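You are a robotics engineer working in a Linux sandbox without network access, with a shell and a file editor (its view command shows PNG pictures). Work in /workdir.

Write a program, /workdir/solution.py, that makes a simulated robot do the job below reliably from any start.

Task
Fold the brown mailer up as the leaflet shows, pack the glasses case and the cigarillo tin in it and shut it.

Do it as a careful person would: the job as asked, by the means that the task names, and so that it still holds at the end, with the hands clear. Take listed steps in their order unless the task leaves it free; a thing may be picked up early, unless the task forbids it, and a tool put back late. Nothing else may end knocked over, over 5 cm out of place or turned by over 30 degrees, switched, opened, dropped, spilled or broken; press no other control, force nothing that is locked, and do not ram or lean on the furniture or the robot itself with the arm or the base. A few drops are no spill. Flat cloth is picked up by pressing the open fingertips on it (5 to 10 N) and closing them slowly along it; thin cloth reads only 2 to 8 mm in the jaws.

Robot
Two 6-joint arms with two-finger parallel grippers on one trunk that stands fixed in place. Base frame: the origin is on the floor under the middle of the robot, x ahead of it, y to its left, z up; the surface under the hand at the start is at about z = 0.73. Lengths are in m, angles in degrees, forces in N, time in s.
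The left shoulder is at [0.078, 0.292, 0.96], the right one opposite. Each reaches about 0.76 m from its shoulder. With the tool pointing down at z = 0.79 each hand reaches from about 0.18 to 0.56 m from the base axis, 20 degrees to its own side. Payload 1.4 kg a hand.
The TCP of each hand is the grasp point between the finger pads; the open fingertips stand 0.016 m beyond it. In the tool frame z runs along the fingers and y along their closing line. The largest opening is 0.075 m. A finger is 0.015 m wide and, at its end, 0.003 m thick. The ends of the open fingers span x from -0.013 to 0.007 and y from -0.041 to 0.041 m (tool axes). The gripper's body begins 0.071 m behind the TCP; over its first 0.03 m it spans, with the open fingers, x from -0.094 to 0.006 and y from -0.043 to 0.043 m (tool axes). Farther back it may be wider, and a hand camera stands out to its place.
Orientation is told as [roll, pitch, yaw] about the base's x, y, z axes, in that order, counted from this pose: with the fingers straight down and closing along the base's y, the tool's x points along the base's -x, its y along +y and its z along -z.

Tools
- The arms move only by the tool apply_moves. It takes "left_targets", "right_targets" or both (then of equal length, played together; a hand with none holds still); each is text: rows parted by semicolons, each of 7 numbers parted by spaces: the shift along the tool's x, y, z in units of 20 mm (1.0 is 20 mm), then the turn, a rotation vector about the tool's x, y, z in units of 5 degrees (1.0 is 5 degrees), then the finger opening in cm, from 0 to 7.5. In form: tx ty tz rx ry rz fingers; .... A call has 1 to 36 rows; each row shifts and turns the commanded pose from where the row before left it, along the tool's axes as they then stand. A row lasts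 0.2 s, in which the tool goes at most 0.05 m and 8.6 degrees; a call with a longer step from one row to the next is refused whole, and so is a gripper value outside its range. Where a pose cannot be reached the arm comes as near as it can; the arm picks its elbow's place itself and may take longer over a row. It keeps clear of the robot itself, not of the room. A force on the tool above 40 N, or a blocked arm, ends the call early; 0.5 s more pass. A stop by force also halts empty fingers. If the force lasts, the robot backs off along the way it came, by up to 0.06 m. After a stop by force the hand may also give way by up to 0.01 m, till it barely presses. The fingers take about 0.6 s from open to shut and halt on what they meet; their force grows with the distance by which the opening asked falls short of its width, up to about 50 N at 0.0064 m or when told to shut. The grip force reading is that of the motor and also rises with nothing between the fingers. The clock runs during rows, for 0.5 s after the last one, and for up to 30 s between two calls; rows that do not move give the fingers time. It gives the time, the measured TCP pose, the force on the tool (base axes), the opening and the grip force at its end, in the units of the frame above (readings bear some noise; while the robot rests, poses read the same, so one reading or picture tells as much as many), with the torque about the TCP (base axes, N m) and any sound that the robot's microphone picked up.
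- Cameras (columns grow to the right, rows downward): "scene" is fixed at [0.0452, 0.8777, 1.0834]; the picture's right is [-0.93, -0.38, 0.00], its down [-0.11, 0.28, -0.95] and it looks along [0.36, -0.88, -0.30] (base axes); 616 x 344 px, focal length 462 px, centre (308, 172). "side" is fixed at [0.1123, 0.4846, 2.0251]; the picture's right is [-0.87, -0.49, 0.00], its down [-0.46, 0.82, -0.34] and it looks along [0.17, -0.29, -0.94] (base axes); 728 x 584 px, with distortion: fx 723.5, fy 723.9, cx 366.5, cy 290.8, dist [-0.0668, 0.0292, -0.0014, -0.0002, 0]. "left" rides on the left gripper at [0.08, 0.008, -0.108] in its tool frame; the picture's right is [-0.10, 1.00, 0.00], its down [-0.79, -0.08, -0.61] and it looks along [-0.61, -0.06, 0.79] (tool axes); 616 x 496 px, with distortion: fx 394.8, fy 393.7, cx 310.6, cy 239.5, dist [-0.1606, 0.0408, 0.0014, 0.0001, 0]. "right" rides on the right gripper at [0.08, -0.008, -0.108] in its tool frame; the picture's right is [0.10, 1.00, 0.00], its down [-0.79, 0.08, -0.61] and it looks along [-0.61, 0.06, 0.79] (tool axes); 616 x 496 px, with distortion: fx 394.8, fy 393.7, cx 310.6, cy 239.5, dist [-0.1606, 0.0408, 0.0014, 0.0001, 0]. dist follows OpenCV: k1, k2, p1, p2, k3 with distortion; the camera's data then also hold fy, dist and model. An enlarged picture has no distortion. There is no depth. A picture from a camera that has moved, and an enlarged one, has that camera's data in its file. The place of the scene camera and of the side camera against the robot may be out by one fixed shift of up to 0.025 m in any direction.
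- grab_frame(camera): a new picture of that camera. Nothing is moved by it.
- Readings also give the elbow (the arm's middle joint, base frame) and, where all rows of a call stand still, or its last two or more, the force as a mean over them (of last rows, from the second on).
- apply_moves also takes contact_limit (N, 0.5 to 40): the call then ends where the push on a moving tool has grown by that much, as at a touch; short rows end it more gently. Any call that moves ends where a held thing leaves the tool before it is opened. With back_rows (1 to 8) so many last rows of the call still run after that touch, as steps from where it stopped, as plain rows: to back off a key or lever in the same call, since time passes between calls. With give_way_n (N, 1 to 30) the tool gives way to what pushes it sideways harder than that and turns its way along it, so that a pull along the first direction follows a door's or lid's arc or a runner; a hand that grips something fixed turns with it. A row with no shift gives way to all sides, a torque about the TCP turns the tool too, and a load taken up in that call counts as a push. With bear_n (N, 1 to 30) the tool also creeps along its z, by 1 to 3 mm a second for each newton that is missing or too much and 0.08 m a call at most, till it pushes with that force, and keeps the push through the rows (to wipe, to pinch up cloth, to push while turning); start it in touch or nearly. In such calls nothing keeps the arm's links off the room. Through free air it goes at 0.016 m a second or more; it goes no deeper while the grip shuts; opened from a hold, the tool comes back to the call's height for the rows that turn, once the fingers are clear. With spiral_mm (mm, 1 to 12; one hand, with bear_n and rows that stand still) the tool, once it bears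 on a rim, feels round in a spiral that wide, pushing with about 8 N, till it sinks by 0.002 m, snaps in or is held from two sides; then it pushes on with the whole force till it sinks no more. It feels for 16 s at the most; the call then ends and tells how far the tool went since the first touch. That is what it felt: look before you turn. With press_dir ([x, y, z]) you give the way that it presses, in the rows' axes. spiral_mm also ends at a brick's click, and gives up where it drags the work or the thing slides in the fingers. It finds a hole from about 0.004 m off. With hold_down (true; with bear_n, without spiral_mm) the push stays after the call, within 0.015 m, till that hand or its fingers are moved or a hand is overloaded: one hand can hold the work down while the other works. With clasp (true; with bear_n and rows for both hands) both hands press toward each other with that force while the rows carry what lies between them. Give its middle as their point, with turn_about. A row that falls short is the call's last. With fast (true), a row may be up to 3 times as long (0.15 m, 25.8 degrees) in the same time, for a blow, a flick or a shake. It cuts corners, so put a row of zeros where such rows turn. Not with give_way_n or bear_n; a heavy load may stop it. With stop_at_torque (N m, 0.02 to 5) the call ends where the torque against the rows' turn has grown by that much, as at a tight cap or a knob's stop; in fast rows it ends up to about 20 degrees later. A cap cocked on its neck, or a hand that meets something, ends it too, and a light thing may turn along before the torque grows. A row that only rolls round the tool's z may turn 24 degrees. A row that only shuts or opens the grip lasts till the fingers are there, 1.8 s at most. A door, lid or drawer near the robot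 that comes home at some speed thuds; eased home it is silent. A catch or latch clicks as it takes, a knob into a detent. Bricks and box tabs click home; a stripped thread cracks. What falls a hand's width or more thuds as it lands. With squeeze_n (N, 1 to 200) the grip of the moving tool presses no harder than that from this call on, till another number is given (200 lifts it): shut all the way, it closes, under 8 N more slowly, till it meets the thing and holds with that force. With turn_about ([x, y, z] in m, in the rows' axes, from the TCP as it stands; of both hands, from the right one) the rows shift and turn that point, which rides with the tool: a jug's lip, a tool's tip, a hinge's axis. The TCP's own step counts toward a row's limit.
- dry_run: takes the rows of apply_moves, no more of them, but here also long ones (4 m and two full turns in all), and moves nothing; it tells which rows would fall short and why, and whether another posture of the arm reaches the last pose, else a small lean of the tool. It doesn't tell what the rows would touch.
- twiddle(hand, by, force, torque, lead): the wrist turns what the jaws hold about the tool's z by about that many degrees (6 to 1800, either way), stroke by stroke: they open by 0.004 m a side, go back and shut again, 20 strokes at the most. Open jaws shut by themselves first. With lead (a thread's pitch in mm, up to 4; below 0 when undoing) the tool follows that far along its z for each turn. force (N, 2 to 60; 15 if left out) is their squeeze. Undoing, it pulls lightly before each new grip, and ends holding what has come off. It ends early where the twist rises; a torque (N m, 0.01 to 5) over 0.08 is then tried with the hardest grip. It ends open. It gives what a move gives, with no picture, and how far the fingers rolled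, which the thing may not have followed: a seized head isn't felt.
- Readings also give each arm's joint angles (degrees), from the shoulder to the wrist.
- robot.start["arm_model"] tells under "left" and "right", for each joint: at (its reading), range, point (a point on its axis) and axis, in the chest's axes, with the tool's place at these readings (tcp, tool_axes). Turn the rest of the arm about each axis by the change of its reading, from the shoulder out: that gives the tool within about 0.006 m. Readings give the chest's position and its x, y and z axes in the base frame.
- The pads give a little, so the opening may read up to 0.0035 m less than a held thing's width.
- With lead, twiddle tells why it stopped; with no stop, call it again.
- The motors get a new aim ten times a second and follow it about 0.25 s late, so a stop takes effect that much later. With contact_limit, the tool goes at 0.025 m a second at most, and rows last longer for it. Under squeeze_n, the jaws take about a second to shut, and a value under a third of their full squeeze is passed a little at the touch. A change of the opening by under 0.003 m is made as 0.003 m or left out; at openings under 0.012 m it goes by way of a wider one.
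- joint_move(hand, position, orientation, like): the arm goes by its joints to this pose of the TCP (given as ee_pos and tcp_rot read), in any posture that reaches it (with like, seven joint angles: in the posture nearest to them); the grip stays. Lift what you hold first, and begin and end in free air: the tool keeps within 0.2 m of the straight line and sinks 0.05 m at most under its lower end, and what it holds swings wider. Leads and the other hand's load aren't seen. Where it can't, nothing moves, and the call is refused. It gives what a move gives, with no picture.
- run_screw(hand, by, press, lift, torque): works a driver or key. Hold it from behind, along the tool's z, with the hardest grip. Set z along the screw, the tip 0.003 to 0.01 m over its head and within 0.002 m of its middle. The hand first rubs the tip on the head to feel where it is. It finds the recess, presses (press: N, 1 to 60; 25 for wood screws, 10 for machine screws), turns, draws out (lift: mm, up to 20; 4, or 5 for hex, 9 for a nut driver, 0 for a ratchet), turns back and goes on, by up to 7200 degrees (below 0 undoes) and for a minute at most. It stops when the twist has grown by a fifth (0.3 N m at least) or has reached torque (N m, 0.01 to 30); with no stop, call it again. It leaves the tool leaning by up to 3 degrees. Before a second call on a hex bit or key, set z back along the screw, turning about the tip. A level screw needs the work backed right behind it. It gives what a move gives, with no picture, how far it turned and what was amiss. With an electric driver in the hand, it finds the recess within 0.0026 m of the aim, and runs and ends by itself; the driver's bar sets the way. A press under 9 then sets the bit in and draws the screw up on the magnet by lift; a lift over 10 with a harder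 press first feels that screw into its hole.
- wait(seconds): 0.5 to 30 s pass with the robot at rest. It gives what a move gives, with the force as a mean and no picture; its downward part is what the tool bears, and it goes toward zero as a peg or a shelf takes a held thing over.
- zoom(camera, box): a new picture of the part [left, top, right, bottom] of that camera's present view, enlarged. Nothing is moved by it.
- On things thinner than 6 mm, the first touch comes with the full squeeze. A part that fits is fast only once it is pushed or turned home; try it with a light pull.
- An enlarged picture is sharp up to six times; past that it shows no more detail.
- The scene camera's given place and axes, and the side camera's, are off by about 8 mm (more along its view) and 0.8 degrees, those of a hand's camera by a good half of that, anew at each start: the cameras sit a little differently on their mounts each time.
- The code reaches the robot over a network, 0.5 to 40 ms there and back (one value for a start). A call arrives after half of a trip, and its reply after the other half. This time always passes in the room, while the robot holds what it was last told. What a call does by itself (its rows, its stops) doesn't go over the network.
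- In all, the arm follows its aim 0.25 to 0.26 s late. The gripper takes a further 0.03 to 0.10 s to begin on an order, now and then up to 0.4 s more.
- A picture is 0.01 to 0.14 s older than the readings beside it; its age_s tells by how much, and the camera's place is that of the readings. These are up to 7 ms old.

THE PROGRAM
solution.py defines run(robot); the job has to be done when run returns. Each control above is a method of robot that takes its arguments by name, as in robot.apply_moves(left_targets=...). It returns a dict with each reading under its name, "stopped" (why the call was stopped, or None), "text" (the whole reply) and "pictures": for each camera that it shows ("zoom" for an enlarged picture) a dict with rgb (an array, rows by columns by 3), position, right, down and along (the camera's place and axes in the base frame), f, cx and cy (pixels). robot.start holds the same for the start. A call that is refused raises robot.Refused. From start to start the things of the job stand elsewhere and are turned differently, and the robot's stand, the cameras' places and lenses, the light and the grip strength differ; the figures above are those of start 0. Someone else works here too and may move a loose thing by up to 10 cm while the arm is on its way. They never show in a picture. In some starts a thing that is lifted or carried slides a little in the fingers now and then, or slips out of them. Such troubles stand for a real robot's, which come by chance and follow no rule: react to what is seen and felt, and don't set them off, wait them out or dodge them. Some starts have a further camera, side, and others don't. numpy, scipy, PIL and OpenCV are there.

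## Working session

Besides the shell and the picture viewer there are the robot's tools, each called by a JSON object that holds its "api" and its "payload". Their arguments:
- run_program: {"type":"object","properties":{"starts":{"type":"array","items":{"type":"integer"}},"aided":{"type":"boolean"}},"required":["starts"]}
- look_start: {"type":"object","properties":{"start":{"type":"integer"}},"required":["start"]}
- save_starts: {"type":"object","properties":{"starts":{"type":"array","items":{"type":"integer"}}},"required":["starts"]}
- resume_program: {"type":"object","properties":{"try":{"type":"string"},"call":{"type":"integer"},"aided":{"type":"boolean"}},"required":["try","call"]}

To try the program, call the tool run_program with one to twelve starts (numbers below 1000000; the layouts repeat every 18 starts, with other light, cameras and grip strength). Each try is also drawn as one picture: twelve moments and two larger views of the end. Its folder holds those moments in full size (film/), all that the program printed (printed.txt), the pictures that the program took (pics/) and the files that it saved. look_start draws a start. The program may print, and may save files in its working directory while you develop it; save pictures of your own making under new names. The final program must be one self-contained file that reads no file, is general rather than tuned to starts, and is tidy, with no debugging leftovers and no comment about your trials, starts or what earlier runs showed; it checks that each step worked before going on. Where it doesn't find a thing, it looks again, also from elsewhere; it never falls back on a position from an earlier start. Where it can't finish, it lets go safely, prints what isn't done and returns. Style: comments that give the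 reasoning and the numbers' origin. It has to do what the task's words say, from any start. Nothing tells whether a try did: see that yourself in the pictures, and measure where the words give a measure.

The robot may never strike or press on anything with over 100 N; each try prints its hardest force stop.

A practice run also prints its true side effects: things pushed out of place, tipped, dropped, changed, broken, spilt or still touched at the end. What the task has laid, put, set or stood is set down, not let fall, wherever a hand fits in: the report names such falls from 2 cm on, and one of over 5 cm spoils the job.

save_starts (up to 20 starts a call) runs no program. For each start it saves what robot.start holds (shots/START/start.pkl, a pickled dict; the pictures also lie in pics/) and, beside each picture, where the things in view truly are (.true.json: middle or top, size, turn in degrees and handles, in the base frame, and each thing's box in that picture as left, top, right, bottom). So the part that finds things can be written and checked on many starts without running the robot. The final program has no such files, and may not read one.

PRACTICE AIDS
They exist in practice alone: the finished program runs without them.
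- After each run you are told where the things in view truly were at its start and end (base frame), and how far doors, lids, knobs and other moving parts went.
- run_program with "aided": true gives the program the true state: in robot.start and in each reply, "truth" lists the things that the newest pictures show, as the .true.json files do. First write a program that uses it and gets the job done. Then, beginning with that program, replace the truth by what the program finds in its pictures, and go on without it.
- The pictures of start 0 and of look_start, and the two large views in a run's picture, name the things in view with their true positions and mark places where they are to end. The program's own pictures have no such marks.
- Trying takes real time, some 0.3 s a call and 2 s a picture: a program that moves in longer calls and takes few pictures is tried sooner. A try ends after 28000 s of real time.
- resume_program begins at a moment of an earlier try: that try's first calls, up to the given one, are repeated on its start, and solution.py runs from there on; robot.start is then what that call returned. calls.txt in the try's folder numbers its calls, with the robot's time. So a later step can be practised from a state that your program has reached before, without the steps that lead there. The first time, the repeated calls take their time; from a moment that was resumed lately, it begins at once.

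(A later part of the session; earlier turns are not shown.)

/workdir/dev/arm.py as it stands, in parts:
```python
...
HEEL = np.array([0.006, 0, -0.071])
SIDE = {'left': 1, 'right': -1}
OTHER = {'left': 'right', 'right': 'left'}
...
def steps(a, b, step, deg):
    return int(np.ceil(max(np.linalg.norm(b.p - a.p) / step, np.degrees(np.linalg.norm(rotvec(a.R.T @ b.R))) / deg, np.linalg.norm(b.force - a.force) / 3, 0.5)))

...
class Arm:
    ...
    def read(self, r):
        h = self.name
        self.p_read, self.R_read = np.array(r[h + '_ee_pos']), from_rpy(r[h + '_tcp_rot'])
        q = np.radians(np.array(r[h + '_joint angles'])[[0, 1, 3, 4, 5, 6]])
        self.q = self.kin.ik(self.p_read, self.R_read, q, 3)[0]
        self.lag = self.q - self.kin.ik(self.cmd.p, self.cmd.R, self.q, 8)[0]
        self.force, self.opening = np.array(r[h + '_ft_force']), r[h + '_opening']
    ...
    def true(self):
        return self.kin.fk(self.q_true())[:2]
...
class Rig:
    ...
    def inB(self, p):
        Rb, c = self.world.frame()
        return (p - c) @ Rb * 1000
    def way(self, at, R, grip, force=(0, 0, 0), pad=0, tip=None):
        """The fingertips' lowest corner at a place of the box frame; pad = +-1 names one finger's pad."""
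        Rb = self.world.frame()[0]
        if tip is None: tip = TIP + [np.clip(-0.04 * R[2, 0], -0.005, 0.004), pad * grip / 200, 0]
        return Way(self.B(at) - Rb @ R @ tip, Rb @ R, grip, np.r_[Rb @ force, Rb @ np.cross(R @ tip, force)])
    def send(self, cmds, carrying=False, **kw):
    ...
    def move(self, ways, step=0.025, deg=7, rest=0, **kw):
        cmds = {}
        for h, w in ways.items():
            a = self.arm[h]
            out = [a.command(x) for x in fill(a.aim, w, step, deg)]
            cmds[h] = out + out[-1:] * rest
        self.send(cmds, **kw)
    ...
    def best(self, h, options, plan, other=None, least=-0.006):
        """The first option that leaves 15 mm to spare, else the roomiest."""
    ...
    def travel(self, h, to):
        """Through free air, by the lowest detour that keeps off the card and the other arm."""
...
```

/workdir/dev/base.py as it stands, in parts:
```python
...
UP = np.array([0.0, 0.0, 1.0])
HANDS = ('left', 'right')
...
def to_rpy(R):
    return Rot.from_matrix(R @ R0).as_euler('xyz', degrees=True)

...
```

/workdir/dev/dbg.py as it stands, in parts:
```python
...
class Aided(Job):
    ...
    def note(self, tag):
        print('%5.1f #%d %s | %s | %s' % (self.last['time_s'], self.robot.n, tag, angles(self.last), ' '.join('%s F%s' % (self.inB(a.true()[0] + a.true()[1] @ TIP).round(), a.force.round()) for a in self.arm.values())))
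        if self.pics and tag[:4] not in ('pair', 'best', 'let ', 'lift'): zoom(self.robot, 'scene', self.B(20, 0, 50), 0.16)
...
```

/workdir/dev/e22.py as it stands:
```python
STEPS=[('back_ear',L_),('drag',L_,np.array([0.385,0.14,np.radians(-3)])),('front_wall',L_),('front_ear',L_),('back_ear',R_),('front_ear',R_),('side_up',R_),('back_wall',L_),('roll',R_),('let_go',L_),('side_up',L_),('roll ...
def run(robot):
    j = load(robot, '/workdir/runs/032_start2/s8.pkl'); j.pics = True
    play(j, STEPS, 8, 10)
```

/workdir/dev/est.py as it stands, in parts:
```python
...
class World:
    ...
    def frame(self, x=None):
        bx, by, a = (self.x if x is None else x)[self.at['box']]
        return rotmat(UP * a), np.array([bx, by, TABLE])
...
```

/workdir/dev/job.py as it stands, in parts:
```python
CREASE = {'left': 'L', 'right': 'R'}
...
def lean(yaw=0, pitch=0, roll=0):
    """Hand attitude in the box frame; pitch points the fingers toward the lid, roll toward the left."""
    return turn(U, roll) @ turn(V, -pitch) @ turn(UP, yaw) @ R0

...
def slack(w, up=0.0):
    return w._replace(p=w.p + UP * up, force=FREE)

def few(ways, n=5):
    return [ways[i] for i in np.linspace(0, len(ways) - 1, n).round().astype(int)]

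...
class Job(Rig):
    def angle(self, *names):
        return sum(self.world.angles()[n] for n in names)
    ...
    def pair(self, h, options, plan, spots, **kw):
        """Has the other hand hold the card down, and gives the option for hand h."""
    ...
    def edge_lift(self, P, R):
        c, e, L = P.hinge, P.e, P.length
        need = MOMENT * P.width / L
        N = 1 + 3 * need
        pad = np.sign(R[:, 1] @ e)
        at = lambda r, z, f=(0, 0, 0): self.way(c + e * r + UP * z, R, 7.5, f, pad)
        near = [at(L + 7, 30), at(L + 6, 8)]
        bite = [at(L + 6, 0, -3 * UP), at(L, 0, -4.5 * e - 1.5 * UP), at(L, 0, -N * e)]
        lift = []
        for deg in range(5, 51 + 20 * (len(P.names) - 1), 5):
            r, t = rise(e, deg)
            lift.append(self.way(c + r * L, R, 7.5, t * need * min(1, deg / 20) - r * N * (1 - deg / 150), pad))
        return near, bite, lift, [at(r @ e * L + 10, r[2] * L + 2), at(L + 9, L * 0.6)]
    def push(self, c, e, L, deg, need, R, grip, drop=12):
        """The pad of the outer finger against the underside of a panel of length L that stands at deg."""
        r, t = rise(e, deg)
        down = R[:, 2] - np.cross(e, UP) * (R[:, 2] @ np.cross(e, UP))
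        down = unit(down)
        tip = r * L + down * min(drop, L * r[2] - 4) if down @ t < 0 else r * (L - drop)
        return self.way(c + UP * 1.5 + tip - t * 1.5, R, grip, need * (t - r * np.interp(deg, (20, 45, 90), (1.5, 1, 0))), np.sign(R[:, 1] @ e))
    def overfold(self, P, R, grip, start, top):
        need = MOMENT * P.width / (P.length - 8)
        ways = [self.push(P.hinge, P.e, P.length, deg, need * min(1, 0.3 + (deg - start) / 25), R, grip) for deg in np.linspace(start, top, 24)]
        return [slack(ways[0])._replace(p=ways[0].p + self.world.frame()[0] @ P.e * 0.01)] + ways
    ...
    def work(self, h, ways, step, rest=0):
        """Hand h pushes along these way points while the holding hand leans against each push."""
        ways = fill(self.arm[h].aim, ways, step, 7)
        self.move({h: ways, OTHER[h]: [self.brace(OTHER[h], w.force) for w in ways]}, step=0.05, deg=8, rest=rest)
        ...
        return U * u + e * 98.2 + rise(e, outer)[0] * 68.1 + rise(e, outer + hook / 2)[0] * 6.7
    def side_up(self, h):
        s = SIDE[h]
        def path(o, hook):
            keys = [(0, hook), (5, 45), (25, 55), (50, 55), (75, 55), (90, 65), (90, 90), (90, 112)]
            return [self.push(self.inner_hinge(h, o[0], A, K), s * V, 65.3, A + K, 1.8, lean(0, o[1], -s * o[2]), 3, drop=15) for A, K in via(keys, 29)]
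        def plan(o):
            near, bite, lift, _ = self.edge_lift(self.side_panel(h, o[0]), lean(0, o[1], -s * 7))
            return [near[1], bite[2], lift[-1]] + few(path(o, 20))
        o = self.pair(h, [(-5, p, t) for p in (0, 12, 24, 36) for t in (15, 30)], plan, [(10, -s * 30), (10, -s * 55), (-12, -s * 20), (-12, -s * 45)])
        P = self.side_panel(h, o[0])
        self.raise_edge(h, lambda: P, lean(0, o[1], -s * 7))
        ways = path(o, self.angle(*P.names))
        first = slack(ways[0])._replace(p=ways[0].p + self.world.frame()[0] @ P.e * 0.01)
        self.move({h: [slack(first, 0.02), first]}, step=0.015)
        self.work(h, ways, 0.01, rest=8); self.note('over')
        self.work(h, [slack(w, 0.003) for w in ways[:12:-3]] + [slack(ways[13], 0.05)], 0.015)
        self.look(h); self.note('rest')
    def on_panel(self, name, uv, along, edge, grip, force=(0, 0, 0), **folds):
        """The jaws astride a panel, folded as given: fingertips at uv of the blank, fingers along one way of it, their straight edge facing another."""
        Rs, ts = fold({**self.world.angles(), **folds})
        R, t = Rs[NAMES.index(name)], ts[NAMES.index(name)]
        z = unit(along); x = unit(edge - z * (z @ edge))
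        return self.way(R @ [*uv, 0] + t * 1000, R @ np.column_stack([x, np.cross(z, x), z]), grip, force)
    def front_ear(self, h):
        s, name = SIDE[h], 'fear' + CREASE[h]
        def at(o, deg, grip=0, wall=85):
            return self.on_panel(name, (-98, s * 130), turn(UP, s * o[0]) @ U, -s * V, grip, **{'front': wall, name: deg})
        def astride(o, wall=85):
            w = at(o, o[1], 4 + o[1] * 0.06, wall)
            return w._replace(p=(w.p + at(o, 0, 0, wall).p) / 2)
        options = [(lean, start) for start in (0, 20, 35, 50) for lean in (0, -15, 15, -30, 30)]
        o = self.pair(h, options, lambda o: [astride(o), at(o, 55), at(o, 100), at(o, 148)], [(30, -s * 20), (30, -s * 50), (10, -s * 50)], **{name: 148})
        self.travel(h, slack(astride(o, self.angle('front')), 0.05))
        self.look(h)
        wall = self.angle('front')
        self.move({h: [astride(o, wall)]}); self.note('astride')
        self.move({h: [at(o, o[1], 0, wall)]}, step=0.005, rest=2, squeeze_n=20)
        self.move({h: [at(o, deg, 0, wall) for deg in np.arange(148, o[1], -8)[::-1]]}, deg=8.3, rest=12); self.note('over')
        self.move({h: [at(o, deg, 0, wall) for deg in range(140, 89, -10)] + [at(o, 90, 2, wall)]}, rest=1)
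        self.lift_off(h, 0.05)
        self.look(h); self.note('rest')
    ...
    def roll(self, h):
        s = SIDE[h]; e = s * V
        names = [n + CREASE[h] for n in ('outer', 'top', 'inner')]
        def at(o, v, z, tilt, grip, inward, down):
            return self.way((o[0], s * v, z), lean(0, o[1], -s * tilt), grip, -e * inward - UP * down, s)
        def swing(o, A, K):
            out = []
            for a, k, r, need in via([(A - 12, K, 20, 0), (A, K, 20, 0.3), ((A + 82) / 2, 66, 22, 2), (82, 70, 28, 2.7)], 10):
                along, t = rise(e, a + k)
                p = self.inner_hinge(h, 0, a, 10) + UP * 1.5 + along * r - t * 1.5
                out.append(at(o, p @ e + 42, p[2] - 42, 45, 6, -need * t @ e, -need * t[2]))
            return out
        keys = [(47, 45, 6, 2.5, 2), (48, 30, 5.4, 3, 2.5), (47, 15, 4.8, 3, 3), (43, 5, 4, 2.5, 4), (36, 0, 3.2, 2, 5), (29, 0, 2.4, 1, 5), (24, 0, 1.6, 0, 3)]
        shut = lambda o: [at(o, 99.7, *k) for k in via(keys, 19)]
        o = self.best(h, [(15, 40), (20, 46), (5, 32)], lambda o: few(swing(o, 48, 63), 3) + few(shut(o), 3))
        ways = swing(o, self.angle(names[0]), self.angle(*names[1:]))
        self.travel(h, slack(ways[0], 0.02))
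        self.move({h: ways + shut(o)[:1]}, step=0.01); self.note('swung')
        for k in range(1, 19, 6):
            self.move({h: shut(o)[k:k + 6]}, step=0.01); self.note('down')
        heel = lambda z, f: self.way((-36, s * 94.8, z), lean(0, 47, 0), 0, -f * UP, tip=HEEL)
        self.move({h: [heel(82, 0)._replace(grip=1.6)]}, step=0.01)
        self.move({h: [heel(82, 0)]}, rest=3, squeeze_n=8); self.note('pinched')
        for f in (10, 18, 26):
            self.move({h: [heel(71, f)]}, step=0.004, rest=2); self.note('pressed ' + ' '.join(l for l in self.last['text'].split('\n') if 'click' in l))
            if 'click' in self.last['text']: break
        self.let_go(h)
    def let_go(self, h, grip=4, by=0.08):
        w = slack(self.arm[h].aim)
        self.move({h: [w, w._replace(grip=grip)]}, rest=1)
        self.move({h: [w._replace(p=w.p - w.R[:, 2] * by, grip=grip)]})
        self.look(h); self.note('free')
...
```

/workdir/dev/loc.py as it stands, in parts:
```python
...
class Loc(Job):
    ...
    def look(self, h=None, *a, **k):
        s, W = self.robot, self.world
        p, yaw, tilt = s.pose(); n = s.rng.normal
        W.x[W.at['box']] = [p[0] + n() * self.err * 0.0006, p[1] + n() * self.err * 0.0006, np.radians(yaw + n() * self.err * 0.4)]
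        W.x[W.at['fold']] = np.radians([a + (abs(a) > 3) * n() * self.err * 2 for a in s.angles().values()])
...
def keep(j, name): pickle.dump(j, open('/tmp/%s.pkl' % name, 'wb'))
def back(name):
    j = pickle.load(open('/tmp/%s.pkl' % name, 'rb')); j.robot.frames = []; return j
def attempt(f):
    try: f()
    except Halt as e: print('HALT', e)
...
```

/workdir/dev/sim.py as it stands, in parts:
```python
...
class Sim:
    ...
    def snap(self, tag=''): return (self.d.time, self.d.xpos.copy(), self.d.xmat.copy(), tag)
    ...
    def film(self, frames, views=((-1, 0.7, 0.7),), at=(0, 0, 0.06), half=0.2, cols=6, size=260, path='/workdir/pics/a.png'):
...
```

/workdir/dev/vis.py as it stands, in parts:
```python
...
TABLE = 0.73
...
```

View /workdir/pics/a.png

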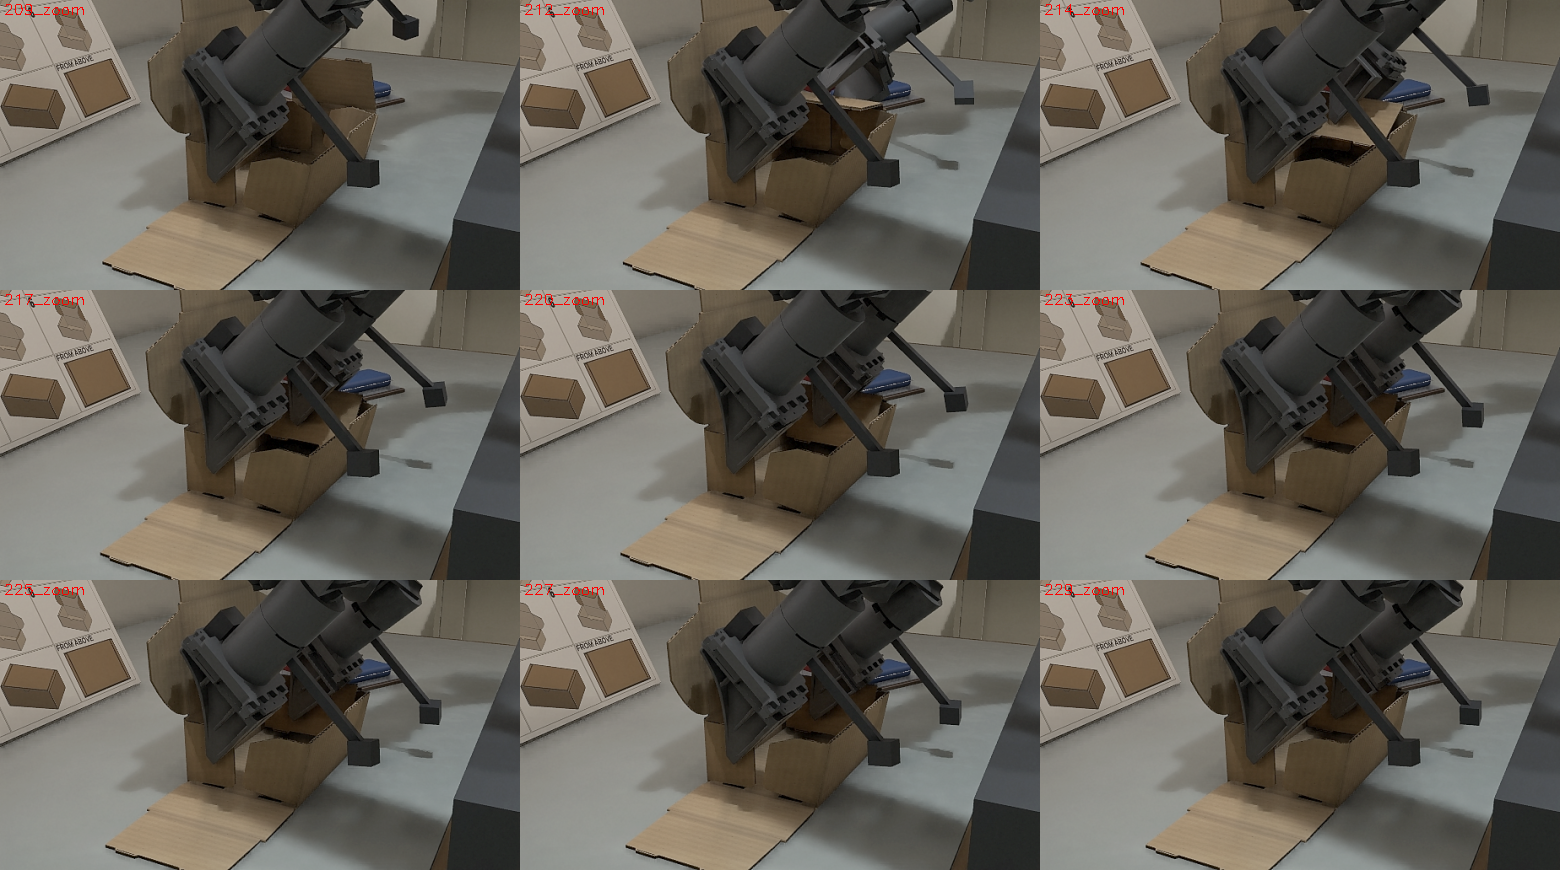

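```bash
cd /workdir/dev && python3 - <<'E'
s=open('job.py').read()
a=s.index("        self.move({h: [heel(82, 0)]}, rest=3"); b=s.index("        self.let_go(h)\n    def let_go")
s=s[:a]+'''        self.move({h: [heel(82, 0)]}, rest=3, squeeze_n=50); self.note('pinched %.4f' % self.arm[h].opening)
        g = self.arm[h].opening * 100 + 0.35
        for f in (10, 18, 26):
            self.move({h: [heel(70, f)._replace(grip=g)]}, step=0.004, rest=2); self.note('pressed %.4f ' % self.arm[h].opening + ' '.join(l for l in self.last['text'].split('\\n') if 'click' in l))
            print('   heel', self.inB(self.arm[h].true()[0] + self.arm[h].true()[1] @ HEEL), to_rpy(self.world.frame()[0].T @ self.arm[h].true()[1]))
            if 'click' in self.last['text']: break
        self.move({h: [heel(70, f)]}, rest=3); self.note('pinched ' + ' '.join(l for l in self.last['text'].split('\\n') if 'click' in l))
'''+s[b:]
open('job.py','w').write(s)
E
sed -i 's/j.pics = True/j.pics = False/; s/play(j, STEPS, 8, 10)/play(j, STEPS, 8, 9)/' e22.py
./mk.sh base.py vis.py body.py est.py arm.py job.py dbg.py e22.py
```

```text
(no output)
```

{"api": "resume_program", "payload": {"try": "032_start2", "call": 171, "aided": true}}

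```text
start 2: the program ran to its end; ended at 288 s after 14 calls; force stops 0; side effects: parcel left back ear is still touched; parcel right inner is still touched; picture: runs/036_start2/film.png
truly, at the start (base frame, m): brown mailer middle [0.346, 0.14, 0.731], turned -106.0 degrees; glasses case middle [0.405, -0.208, 0.748], turned -117.0 degrees; brown mailer inside top [0.35, 0.138, 0.733], turned -106.0 degrees; cigarillo tin middle [0.483, -0.248, 0.747], turned -117.0 degrees; brown mailer left outer wall middle [0.383, 0.267, 0.731], turned to -0.0 degrees (shut 90.0, open 0.0); brown mailer front wall middle [0.257, 0.165, 0.731], turned to 0.0 degrees (shut 90.0, open 0.0); brown mailer left front ear middle [0.291, 0.281, 0.731], turned to -0.0 degrees (shut 90.0, open 0.0); brown mailer back wall middle [0.435, 0.114, 0.731], turned to -0.0 degrees (shut 90.0, open 0.0); brown mailer left wall top middle [0.393, 0.303, 0.731], turned to 0.0 degrees (shut 90.0, open 0.0); brown mailer left back ear middle [0.468, 0.231, 0.731], turned to 0.0 degrees (shut 90.0, open 0.0); brown mailer left inner wall middle [0.403, 0.338, 0.731], turned to 0.0 degrees (shut 90.0, open 0.0); brown mailer right outer wall middle [0.309, 0.012, 0.731], turned to -0.0 degrees (shut 90.0, open 0.0); brown mailer right front ear middle [0.224, 0.048, 0.731], turned to -0.0 degrees (shut 90.0, open 0.0); brown mailer right back ear middle [0.4, -0.002, 0.731], turned to 0.0 degrees (shut 90.0, open 0.0); brown mailer lid middle [0.523, 0.088, 0.731], turned to -0.0 degrees (shut 90.0, open 0.0); brown mailer left lid wing middle [0.554, 0.196, 0.731], turned to 0.0 degrees (shut 90.0, open 0.0)
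truly, at the end (base frame, m): brown mailer middle [0.38, 0.144, 0.731], turned -91.0 degrees; glasses case middle [0.405, -0.208, 0.748], turned -117.0 degrees; cigarillo tin middle [0.483, -0.248, 0.747], turned -117.0 degrees; brown mailer left back ear middle [0.417, 0.239, 0.766], turned to 88.9 degrees (shut 90.0, open 0.0); brown mailer right front ear middle [0.341, 0.049, 0.768], turned to 87.5 degrees (shut 90.0, open 0.0); brown mailer right wall top middle [0.378, 0.036, 0.802], turned to 35.2 degrees (shut 90.0, open 0.0); brown mailer right inner wall middle [0.379, 0.069, 0.794], turned to 83.0 degrees (shut 90.0, open 0.0); brown mailer left front ear middle [0.345, 0.244, 0.768], turned to 82.1 degrees (shut 90.0, open 0.0); brown mailer left outer wall middle [0.383, 0.277, 0.732], turned to 0.0 degrees (shut 90.0, open 0.0); brown mailer right outer wall middle [0.378, 0.04, 0.765], turned to 80.3 degrees (shut 90.0, open 0.0); brown mailer right back ear middle [0.413, 0.048, 0.766], turned to 88.9 degrees (shut 90.0, open 0.0); brown mailer left wall top middle [0.384, 0.314, 0.732], turned to -0.0 degrees (shut 90.0, open 0.0); brown mailer left lid wing middle [0.452, 0.255, 0.857], turned to 0.0 degrees (shut 90.0, open 0.0); brown mailer back wall middle [0.442, 0.143, 0.766], turned to 86.4 degrees (shut 90.0, open 0.0); brown mailer front wall middle [0.317, 0.146, 0.765], turned to 81.7 degrees (shut 90.0, open 0.0); brown mailer right lid wing middle [0.447, 0.03, 0.857], turned to 0.0 degrees (shut 90.0, open 0.0)
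truly, parts that move: brown mailer left outer wall turns from 90 (shut) to 0 (open) degrees: -0 at the start, -0 to 0.1 on the way, 0 at the end; brown mailer front wall turns from 90 (shut) to 0 (open) degrees: 0 at the start, 0 to 81.7 on the way, 81.7 at the end; brown mailer left front ear turns from 90 (shut) to 0 (open) degrees: -0 at the start, -0 to 82.2 on the way, 82.1 at the end; brown mailer back wall turns from 90 (shut) to 0 (open) degrees: -0 at the start, -0 to 86.8 on the way, 86.4 at the end; brown mailer left wall top turns from 90 (shut) to 0 (open) degrees: 0 at the start, 0 to 0 on the way, -0 at the end; brown mailer left back ear turns from 90 (shut) to 0 (open) degrees: 0 at the start, 0 to 90.8 on the way, 88.9 at the end; brown mailer left inner wall turns from 90 (shut) to 0 (open) degrees: 0 at the start, 0 to 0 on the way, -0 at the end; brown mailer right outer wall turns from 90 (shut) to 0 (open) degrees: -0 at the start, -0 to 90.4 on the way, 80.3 at the end
-- 8 roll right
261.3 #171 best 0.040 (15, 40) | bearL=90 fearL=82 lid=-2 back=87 front=79 fearR=81 box [0.379, 0.143, 0.731] -3.0 t0 | [34. 94. 33.] F[ 1. -1.  6.] [ -4.  -8. 116.] F[-1.  0. -1.]
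269.2 #173 swung | topR=7 bearL=90 innerR=74 outerR=90 bearR=90 fearR=90 fearL=82 back=87 box [0.379, 0.143, 0.731] -3.0 t0 | [34. 94. 34.] F[-0. -1.  7.] [ 14. -79.  63.] F[-2. -5.  3.]
271.0 #174 down | innerR=109 bearL=91 topR=13 outerR=90 bearR=90 fearR=90 fearL=82 back=87 box [0.378, 0.145, 0.731] -3.0 t0 | [34. 96. 34.] F[0. 2. 8.] [ 13. -74.  50.] F[-1. -5.  3.]
272.7 #175 down | innerR=126 bearL=91 outerR=90 topR=20 bearR=90 fearR=90 fearL=82 back=87 box [0.378, 0.146, 0.731] -3.0 t0 | [33. 97. 34.] F[ 2. -1.  5.] [ 15. -78.  40.] F[-4. -4.  8.]
274.6 #176 down | innerR=124 bearL=91 outerR=90 topR=34 bearR=90 fearR=90 fearL=82 back=87 box [0.378, 0.146, 0.731] -3.0 t0 | [33. 97. 34.] F[ 1. -1.  6.] [ 16. -83.  36.] F[-4. -0. 15.]
277.7 #178 pinched 0.0082 | innerR=123 outerR=90 bearL=88 bearR=90 topR=56 fearR=90 fearL=82 back=87 box [0.382, 0.144, 0.731] -1.0 t0 | [33. 97. 34.] F[0. 1. 6.] [ 25. -92.  32.] F[-5. -2.  8.]
279.4 #179 pressed 0.0144  | innerR=123 outerR=90 bearL=88 bearR=90 topR=49 fearR=90 fearL=82 back=86 box [0.382, 0.143, 0.731] 0.0 t0 | [33. 97. 34.] F[1. 1. 4.] [ 28. -88.  29.] F[-6. -4. 22.]
   heel [-41.3 -89.4  81.5] [ -1.  -48.7   2.4]
280.9 #180 pressed 0.0125  | innerR=122 outerR=90 bearL=88 bearR=90 topR=52 fearR=90 fearL=82 back=86 box [0.382, 0.143, 0.731] 0.0 t0 | [33. 97. 34.] F[2. 0. 5.] [ 27. -89.  25.] F[-7. -0. 28.]
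   heel [-42.3 -90.2  77.9] [ -1.9 -48.5   3.3]
282.4 #181 pressed 0.0117  | innerR=121 outerR=90 bearL=88 bearR=90 topR=55 fearR=90 fearL=82 back=86 box [0.382, 0.143, 0.731] 0.0 t0 | [33. 97. 34.] F[ 1. -0.  6.] [ 25. -92.  22.] F[-6. -0. 34.]
   heel [-44.2 -92.2  75.3] [ -2.7 -48.4   3.7]
283.9 #182 pinched  | outerR=90 innerR=121 bearL=88 bearR=90 topR=59 fearR=90 fearL=82 back=86 box [0.382, 0.143, 0.731] 0.0 t0 | [33. 97. 34.] F[2. 1. 6.] [ 25. -93.  22.] F[-5. -2. 35.]
288.2 #185 free | bearL=89 fearR=88 topR=35 innerR=83 fearL=82 outerR=80 bearR=89 back=86 front=82 box [0.38, 0.144, 0.731] -1.0 t0 | [35. 95. 34.] F[ 0. -1.  7.] [-29. -89.  69.] F[1. 2. 0.]
SAVED s9 at call 185
```

```bash
cd /workdir
cut -c1-200 runs/017*/printed.txt | head -40; echo; cut -c1-220 runs/016*/printed.txt | head -50; echo; grep -A9 -E '^-- (2|3)' runs/030_start2/printed.txt | cut -c1-230; echo;  cut -c1-230 runs/032_start2/printed.txt | head -40
```

```text
2 bearR=160  | held bearR=160  | rel bearR=94  | 
4 bearR=161  | held bearR=161  | rel bearR=96  | 
8 bearR=161  | held bearR=161  | rel bearR=97  | 
16 bearR=160  | held bearR=161  | rel bearR=97  | 
30 bearR=160  | held bearR=162  | rel bearR=97  | 
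60 bearR=160  | held bearR=164  | rel bearR=98  | 
120 bearR=160  | held bearR=166  | rel bearR=100  | 
free 30 s bearR=100  | 

rdy tip [ 82.  -77.1  38.8] F [0.7 0.6 1.6] bearR=84 
60 tip [  81.7 -115.9   35.8] F [ 1.5  2.3 -0.8] bearR=52 
rel tip [ 84.2 -81.7  41.2] F [-1.5 -2.   1. ] bearR=66 
35 tip [  82.4 -128.9   25.1] F [-0.5 -0.1  1.7] bearR=30 
rel tip [ 83.2 -82.3  41.7] F [-2.  -2.2  0.8] bearR=58 
8 tip [  81.3 -135.    10.9] F [-0.3  0.2  1.6] bearR=10 
rel tip [ 83.6 -82.7  42.9] F [-2.  -2.1 -0.2] bearR=37 
0 tip [  80.8 -137.5    3.8] F [0.5 0.1 0.5]  
rel after dwell tip [ 83.  -83.2  42.7] F [-1.  -2.2  1.1] bearR=22 
rdy tip [  80.2 -166.7   13.7] F [-0.8  0.3  1.3] bearR=22 
(120, 0) tip [ 84.5 -81.4  36.6] F [-1.3 -3.3  0.9] bearR=113 
rel tip [  80.8 -136.1   14.1] F [-0.1 -1.2  1. ] bearR=44 
(120, 25) tip [ 81.8 -78.1  35.8] F [-1.1 -1.8 -0.1] bearR=117 
rel tip [  83.4 -133.2   12.3] F [-0.2  0.5  1.2] bearR=54 
(170, 0) tip [ 81.2 -58.    9.6] F [-1.8 -2.9  1.3] bearR=170 
rel tip [  82.6 -133.    11.7] F [-0.   0.5  1.5] bearR=91 
(170, 25) tip [ 83.4 -55.4   8.6] F [-0.7 -2.7  3.5] bearR=172 
rel tip [  82.1 -133.1   11.8] F [-0.1  0.2  0.9] bearR=104 
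(190, 0) tip [ 82.2 -55.6   9.1] F [ 0.6 -2.6 11.7] bearR=172 
rel tip [  82.6 -133.    11.1] F [0.5 1.  0.7] bearR=104 

-- 2 front_wall left
 74.4 #50 pair 0.016 (30, 24, 7, 5) hold [ 32. -15.   4.] [20. -9. -3.] | bearL=87 box [0.38, 0.141, 0.732] -4.0 t0 | [99. 92. 76.] F[-0. -1. -1.] [ -54. -395.  224.] F[-0. -1. -1.]
 92.1 #62 lifted | front=41 bearL=86 box [0.38, 0.141, 0.731] -4.0 t0 | [-72.  25.  53.] F[-8.  1. -1.] [ 26. -16.   3.] F[ 3. -2. 21.]
 93.9 #64 let go | front=16 bearL=86 box [0.38, 0.141, 0.731] -4.0 t0 | [-105.   26.   45.] F[ 2. -1. -1.] [ 28. -15.   4.] F[ 1. -1. 21.]
105.9 #67 over | front=145 fearL=-23 bearL=86 fearR=-23 box [0.38, 0.141, 0.731] -4.0 t0 | [12. 19. 40.] F[-5.  3. 10.] [ 28. -15.   4.] F[ 1. -2. 21.]
108.5 #70 rest | front=82 fearL=-8 fearR=-8 bearL=86 box [0.38, 0.141, 0.731] -4.0 t0 | [-38.  22. 104.] F[ 0.  0. -2.] [ 28. -15.   4.] F[-1. -3. 20.]
SAVED s3 at call 71
-- 3 front_ear left
108.5 #71 best 0.018 (15, 0) | front=82 fearL=-8 fearR=-8 bearL=86 box [0.38, 0.141, 0.731] -4.0 t0 | [-38.  22. 104.] F[ 0.  0. -2.] [ 28. -15.   4.] F[-1. -3. 20.]
111.5 #74 astride | fearL=-8 front=82 fearR=-8 bearL=86 box [0.38, 0.141, 0.731] -4.0 t0 | [-71. 132.  37.] F[0. 2. 1.] [ 28. -15.   4.] F[ 0. -2. 22.]
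121.4 #77 over | fearL=148 front=82 fearR=-8 bearL=86 box [0.38, 0.142, 0.731] -4.0 t0 | [-45.  59.  41.] F[ 3. -0. -4.] [ 28. -15.   4.] F[-2. -2. 21.]
126.3 #81 rest | fearL=82 front=82 fearR=-8 bearL=86 box [0.38, 0.142, 0.731] -4.0 t0 | [-20.  94.  97.] F[ 0.  0. -1.] [ 28. -16.   4.] F[-0. -2. 22.]
SAVED s4 at call 82
-- 4 back_ear right
126.3 #82 pair 0.016 (88, 12, 10, 3) hold [34. 20.  4.] [-20.  -9.   3.] | fearL=82 front=82 fearR=-8 bearL=86 box [0.38, 0.142, 0.731] -4.0 t0 | [-20.  94.  97.] F[ 0.  0. -1.] [ 28. -16.   4.] F[-0. -2. 22.]
145.2 #94 lifted | bearL=86 front=82 fearL=82 fearR=-8 box [0.38, 0.142, 0.731] -4.0 t0 | [32. 18.  3.] F[-1.  2. 19.] [ 92. -68.  49.] F[-4. -3.  1.]
146.8 #96 let go | bearL=86 front=82 fearL=82 fearR=-8 box [0.38, 0.142, 0.731] -4.0 t0 | [32. 19.  4.] F[-1.  0. 19.] [  88. -125.   30.] F[ 4.  3. -1.]

-- 4 back_ear right
126.3 #82 pair 0.016 (88, 12, 10, 3) hold [34. 20.  4.] [-20.  -9.   3.] | fearL=82 front=82 fearR=-8 bearL=86 box [0.38, 0.142, 0.731] -4.0 t0 | [-20.  94.  97.] F[ 0.  0. -1.] [ 28. -16.   4.] F[-0. -2. 22.]
147.0 #96 lifted | bearR=42 bearL=86 front=82 fearL=82 box [0.38, 0.142, 0.731] -4.0 t0 | [32. 20.  4.] F[ 0.  2. 20.] [ 91. -97.  43.] F[-5. -7.  2.]
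148.5 #98 let go | bearR=16 bearL=86 front=82 fearL=82 fearR=-8 box [0.38, 0.142, 0.731] -4.0 t0 | [32. 20.  3.] F[ 0.  1. 20.] [  87. -125.   32.] F[ 4.  3. -1.]
158.4 #101 over | bearR=156 bearL=86 front=82 fearL=82 fearR=-8 box [0.38, 0.142, 0.731] -4.0 t0 | [31. 20.  3.] F[-0.  1. 20.] [ 94. -41.  24.] F[-4. -3.  1.]
160.7 #104 rest | bearR=89 bearL=86 front=82 fearL=82 fearR=-8 box [0.38, 0.142, 0.731] -4.0 t0 | [31. 20.  3.] F[-1.  1. 21.] [ 94. -86.  84.] F[-1. -0. -1.]
SAVED s5 at call 105
-- 5 front_ear right
160.7 #105 pair 0.016 (15, 50) hold [34. 20.  4.] [-20.  -9.   3.] | bearR=89 bearL=86 front=82 fearL=82 fearR=-8 box [0.38, 0.142, 0.731] -4.0 t0 | [31. 20.  3.] F[-1.  1. 21.] [ 94. -86.  84.] F[-1. -0. -1.]
169.2 #111 astride | fearR=-8 front=82 bearL=86 fearL=82 bearR=89 box [0.38, 0.142, 0.731] -4.0 t0 | [30. 20.  3.] F[-1.  2. 21.] [ -54. -128.   39.] F[0. 0. 1.]
176.7 #114 over | fearR=146 front=77 bearL=86 fearL=82 bearR=89 box [0.38, 0.141, 0.731] -4.0 t0 | [30. 20.  3.] F[-0.  1. 20.] [-41. -51.  40.] F[-1.  0. -2.]
181.6 #118 rest | fearR=81 bearL=86 front=80 fearL=82 bearR=89 box [0.38, 0.141, 0.731] -4.0 t0 | [29. 21.  3.] F[-1.  0. 21.] [-19. -94.  96.] F[-0.  0. -1.]
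SAVED s6 at call 119
-- 6 side_up right
181.6 #119 pair 0.016 (-5, 0, 15) hold [14. 30.  4.] [-20.  -9.   3.] | fearR=81 bearL=86 front=80 fearL=82 bearR=89 box [0.38, 0.141, 0.731] -4.0 t0 | [29. 21.  3.] F[-1.  0. 21.] [-19. -94.  96.] F[-0.  0. -1.]
198.8 #131 lifted | innerR=56 fearL=82 front=80 fearR=81 topR=16 bearL=86 bearR=89 box [0.38, 0.141, 0.731] -4.0 t0 | [ 8. 29.  3.] F[-0.  2. 20.] [  -3. -155.   70.] F[-1. -4.  4.]
201.0 #133 let go | innerR=24 topR=2 fearL=82 front=80 bearL=86 fearR=81 bearR=89 box [0.38, 0.141, 0.731] -4.0 t0 | [ 8. 30.  3.] F[ 2.  1. 21.] [  -7. -212.   41.] F[ 2.  3. -2.]
213.4 #136 over | innerR=110 topR=16 outerR=87 fearR=89 fearL=82 front=79 bearL=86 bearR=89 box [0.38, 0.141, 0.731] -4.0 t0 | [ 8. 29.  3.] F[-1.  0. 20.] [ -6. -36.  55.] F[-1.  1.  3.]
217.2 #139 rest | fearL=82 front=79 innerR=58 bearL=86 topR=5 fearR=81 outerR=46 bearR=89 box [0.38, 0.141, 0.731] -4.0 t0 | [ 8. 29.  3.] F[-1. -0. 20.] [  -1. -106.  163.] F[-1.  0. -1.]
SAVED s7 at call 140
-- 7 back_wall left
217.2 #140 pair 0.016 -12 hold [-8. -8.  6.] [  3. -40.  52.] | fearL=82 front=79 innerR=58 bearL=86 topR=5 fearR=81 outerR=46 bearR=89 box [0.38, 0.141, 0.731] -4.0 t0 | [ 8. 29.  3.] F[-1. -0. 20.] [  -1. -106.  163.] F[-1.  0. 
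231.2 #147 astride | bearL=86 front=79 fearR=81 outerR=46 fearL=82 bearR=89 topR=5 box [0.38, 0.142, 0.731] -4.0 t0 | [85. 89. 22.] F[ 1. -0.  1.] [-12. -10.   7.] F[-4. -4. 26.]
237.0 #150 up | bearL=90 front=79 fearL=82 fearR=81 back=60 outerR=46 bearR=89 topR=5 box [0.379, 0.142, 0.731] -3.0 t0 | [50. 95. 37.] F[ 5.  0. -4.] [-13.  -9.   7.] F[-3. -4. 25.]
239.6 #153 rest | bearL=87 front=79 fearR=81 outerR=46 back=20 fearL=82 bearR=89 topR=5 innerR=58 box [0.379, 0.142, 0.731] -3.0 t0 | [81. 92. 45.] F[-3.  0.  2.] [-12.  -8.   9.] F[-3. -5. 25.]
239.6 #154 best 0.021 -12 | bearL=87 front=79 fearR=81 outerR=46 back=20 fearL=82 bearR=89 topR=5 innerR=58 box [0.379, 0.142, 0.731] -3.0 t0 | [81. 92. 45.] F[-3.  0.  2.] [-12.  -8.   9.] F[-3. -5. 25.]
241.6 #155 astride | bearL=87 front=79 fearR=81 outerR=46 back=20 fearL=82 bearR=89 topR=5 lid=-2 box [0.379, 0.142, 0.731] -3.0 t0 | [77. 94. 35.] F[-4.  0.  0.] [-12.  -8.   9.] F[-4. -4. 24.]
247.4 #158 up | bearL=90 front=79 fearL=82 back=80 fearR=81 bearR=89 outerR=46 topR=5 box [0.379, 0.142, 0.731] -3.0 t0 | [36. 94. 36.] F[-1.  1.  7.] [-12.  -8.   9.] F[-4. -4. 24.]
249.8 #161 rest | bearL=87 front=79 fearR=81 fearL=82 outerR=46 back=30 bearR=89 topR=5 box [0.379, 0.143, 0.731] -3.0 t0 | [59. 93. 43.] F[-2. -0.  0.] [-11.  -9.   9.] F[-3. -4. 25.]
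249.8 #162 best 0.021 -12 | bearL=87 front=79 fearR=81 fearL=82 outerR=46 back=30 bearR=89 topR=5 box [0.379, 0.143, 0.731] -3.0 t0 | [59. 93. 43.] F[-2. -0.  0.] [-11.  -9.   9.] F[-3. -4. 25.]
251.6 #163 astride | bearL=87 front=79 fearR=81 back=30 outerR=46 bearR=89 fearL=82 lid=-2 topR=5 box [0.379, 0.143, 0.731] -3.0 t0 | [81. 93. 33.] F[-4. -0.  0.] [-11.  -9.   9.] F[-4. -5. 26.]
257.4 #166 up | bearL=90 front=79 fearL=82 back=90 fearR=81 bearR=89 outerR=46 topR=5 box [0.379, 0.143, 0.731] -3.0 t0 | [32. 93. 32.] F[0. 0. 6.] [-11.  -9.   9.] F[-3. -5. 25.]
261.3 #170 held | bearL=90 fearL=82 lid=-2 back=87 front=79 fearR=81 box [0.379, 0.143, 0.731] -3.0 t0 | [34. 94. 33.] F[ 1. -1.  6.] [ -4.  -8. 116.] F[-1.  0. -1.]
SAVED s8 at call 171
-- 8 roll right
261.3 #171 best 0.041 (0, 32) | bearL=90 fearL=82 lid=-2 back=87 front=79 fearR=81 box [0.379, 0.143, 0.731] -3.0 t0 | [34. 94. 33.] F[ 1. -1.  6.] [ -4.  -8. 116.] F[-1.  0. -1.]
270.0 #173 swung | bearL=90 innerR=102 topR=12 outerR=81 fearR=87 bearR=89 fearL=82 back=87 box [0.379, 0.143, 0.731] -3.0 t0 | [34. 94. 34.] F[ 1. -1.  5.] [ -0. -84.  55.] F[-2. -3.  1.]
273.7 #175 down | innerR=109 bearL=90 topR=7 outerR=91 fearR=106 bearR=116 fearL=82 front=80 box [0.379, 0.143, 0.731] -2.0 t0 | [34. 96. 34.] F[1. 0. 4.] [  4. -72.  57.] F[-8. -7. 17.]
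275.2 #177 pinched , 0.0, 0.0004], [0.0, 1.0, 0.0002], [-0.0004, -0.0002, 1.0]] | innerR=115 bearL=90 topR=2 outerR=91 fearR=103 bearR=112 fearL=82 front=80 box [0.38, 0.143, 0.731] -2.0 t0 | [34. 96. 34.] F[1. 0. 5.] [  4. -75.  
278.2 #181 free | bearL=91 innerR=87 fearL=82 topR=8 fearR=84 outerR=66 back=87 bearR=89 box [0.377, 0.145, 0.731] -4.0 t0 | [34. 94. 34.] F[ 0. -0.  7.] [-34. -95.  96.] F[1. 2. 0.]
```

```bash
cd /workdir
cd dev && python3 - <<'E'
s=open('job.py').read()
s=s.replace('''        ways = [self.push(P.hinge, P.e, P.length, deg, need * min(1, 0.3 + (deg - start) / 25), R, grip) for deg in np.linspace(start, top, 24)]''',
'''        more = 2.5 if P.names == ['front'] else 1
        ways = [self.push(P.hinge, P.e, P.length, deg, need * np.interp(deg, (start, start + 18, 130, 150), (0.3, 1, 1, more)), R, grip) for deg in np.linspace(start, top, 24)]''')
s=s.replace('''        wall = self.angle('front')
        self.move({h: [astride(o, wall)]}); self.note('astride')
''','''        wall = self.angle('front')
        self.move({h: [astride(o, wall)]}); self.note('astride')
        wall = 90
''')
s=s.replace("    def side_up(self, h):\n","    def side_up(self, h, outer, fold_to):\n")
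s=s.replace("keys = [(0, hook), (5, 45), (25, 55), (50, 55), (75, 55), (90, 65), (90, 90), (90, 112)]","keys = [(0, hook), (5, 45), (0.3 * outer, 55), (0.55 * outer, 55), (0.83 * outer, 55), (outer, 65), (outer, 90), (outer, fold_to)]")
s=s.replace("        N = 1 + 3 * need\n","        N = 1 + 3 * need if P.names[0] != 'topL' else 5\n")
s=s.replace("    def on_panel(self",'''    def raise_side(self, h):
        """Pushes the outer wall up with the shut fingers, while the other hand holds the base down."""
        s = SIDE[h]
        def path(o, start):
            return [self.push(np.array([o[0], s * 98.2, 0]), s * V, 69.6, deg - 3, np.interp(deg, (start, start + 15), (0.5, 2.5)), lean(0, o[1], -s * o[2]), 0, drop=16) for deg in np.linspace(start, 95, 12)]
        o = self.pair(h, [(0, p, t) for p in (30, 40, 20) for t in (40, 30)], lambda o: few(path(o, 17)), [(-10, -s * 30), (-10, -s * 50), (10, -s * 40)])
        ways = path(o, self.angle('outer' + CREASE[h]))
        first = slack(ways[0])._replace(p=ways[0].p + self.world.frame()[0] @ V * s * 0.02)
        self.travel(h, slack(first, 0.02))
        self.move({h: [first, ways[0]]}, step=0.012); self.note('under')
        self.work(h, ways, 0.01, rest=8); self.note('over')
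        self.work(h, [slack(w) for w in ways[:2:-2]], 0.015)
        self.look(h); self.note('rest')
    def on_panel(self''')
s=s.replace('''        o = self.best(h, [(15, 40), (20, 46), (5, 32)], lambda o: few(swing(o, 48, 63), 3) + few(shut(o), 3))
''','''        heel = lambda z, f: self.way((-36, s * 94.8, z), lean(0, 47, 0), 0, -f * UP, tip=HEEL)
        options, plan = [(15, 40), (20, 46), (5, 32)], lambda o: few(swing(o, 48, 63), 3) + few(shut(o), 3) + [heel(70, 22)]
        o = self.best(h, options, plan) if self.arm[OTHER[h]].aim.p[2] > TABLE + 0.03 else self.pair(h, options, plan, [(-10, -s * 30), (-10, -s * 50), (10, -s * 40)])
''')
s=s.replace('''        heel = lambda z, f: self.way((-36, s * 94.8, z), lean(0, 47, 0), 0, -f * UP, tip=HEEL)
        self.move({h: [heel(82, 0)._replace(grip=1.6)]}, step=0.01)''','''        self.move({h: [heel(82, 0)._replace(grip=1.6)]}, step=0.01)''')
s=s.replace("g = self.arm[h].opening * 100 + 0.35","g = 1.25")
s=s.replace("            print('   heel', self.inB(self.arm[h].true()[0] + self.arm[h].true()[1] @ HEEL), to_rpy(self.world.frame()[0].T @ self.arm[h].true()[1]))\n","")
s=s.replace("' '.join(l for l in self.last['text'].split('\\n') if 'click' in l)","'CLICK' * ('click' in self.last['text'])")
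open('job.py','w').write(s)
E
cat > steps.py <<'E'
L_, R_ = HANDS
STEPS=[('back_ear',L_),('drag',L_,np.array([0.385,0.14,np.radians(-3)])),('front_wall',L_),('front_ear',L_),('side_up',L_,44,100),('back_ear',R_),('front_ear',R_),('side_up',R_,90,112),('back_wall',L_),('roll',R_),('let_go',L_),('raise_side',L_),('roll',L_)]
E
cat > /tmp/t2.py <<'E'
exec(open('/workdir/dev/loc.py').read()); exec(open('/workdir/dev/steps.py').read())
import sys
k0=int(sys.argv[1]) if len(sys.argv)>1 else 0
k1=int(sys.argv[2]) if len(sys.argv)>2 else 99
j=Loc(Sim(2)) if k0==0 else back('a%d'%k0); s=j.robot
def go():
    for k,(f,*a) in list(enumerate(STEPS))[k0:k1]:
        print('--',k,f,a[0] if a else ''); getattr(j,f)(*a); keep(j,'a%d'%(k+1))
attempt(go)
s.film(([f for f in s.frames if f[3][:4] not in ('pair','best','let ','lift')]+[s.snap()])[-12:],half=0.22)
E
cp /tmp/t2.py t2.py; time python3 t2.py 2 2>&1 | cut -c1-260
```

```text
-- 2 front_wall left
 44.6 pair 0.016 (30, 24, 7, 5) hold [ 32. -16.   4.] [ 38. -20. -15.] | bearL=88 | box 385 141 -3.0 t0 | 
 60.3 lifted | front=45 bearL=88 | box 386 142 -3.2 t0 | base/Rfm0:26.0 Lfp0/table:4.0 front/Lfp0:11.5
 62.0 let go | front=18 bearL=88 | box 386 142 -3.2 t0 | base/Rfm0:26.4 front/Lfp0:7.3
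 73.7 over | front=20 bearL=88 | box 389 141 -3.4 t0 | base/Rfm0:48.3 front/Lfp0:11.2 front/R53:4.8
 76.6 rest | front=20 bearL=88 | box 389 141 -3.4 t0 | base/Rfm0:18.6
-- 3 front_ear left
 76.6 best 0.030 (15, 0) | front=20 bearL=88 | box 389 141 -3.4 t0 | 
HALT the left arm cannot reach [0.3 0.2 0.8]
real	0m8.165s
user	0m7.877s
sys	0m0.112s
```

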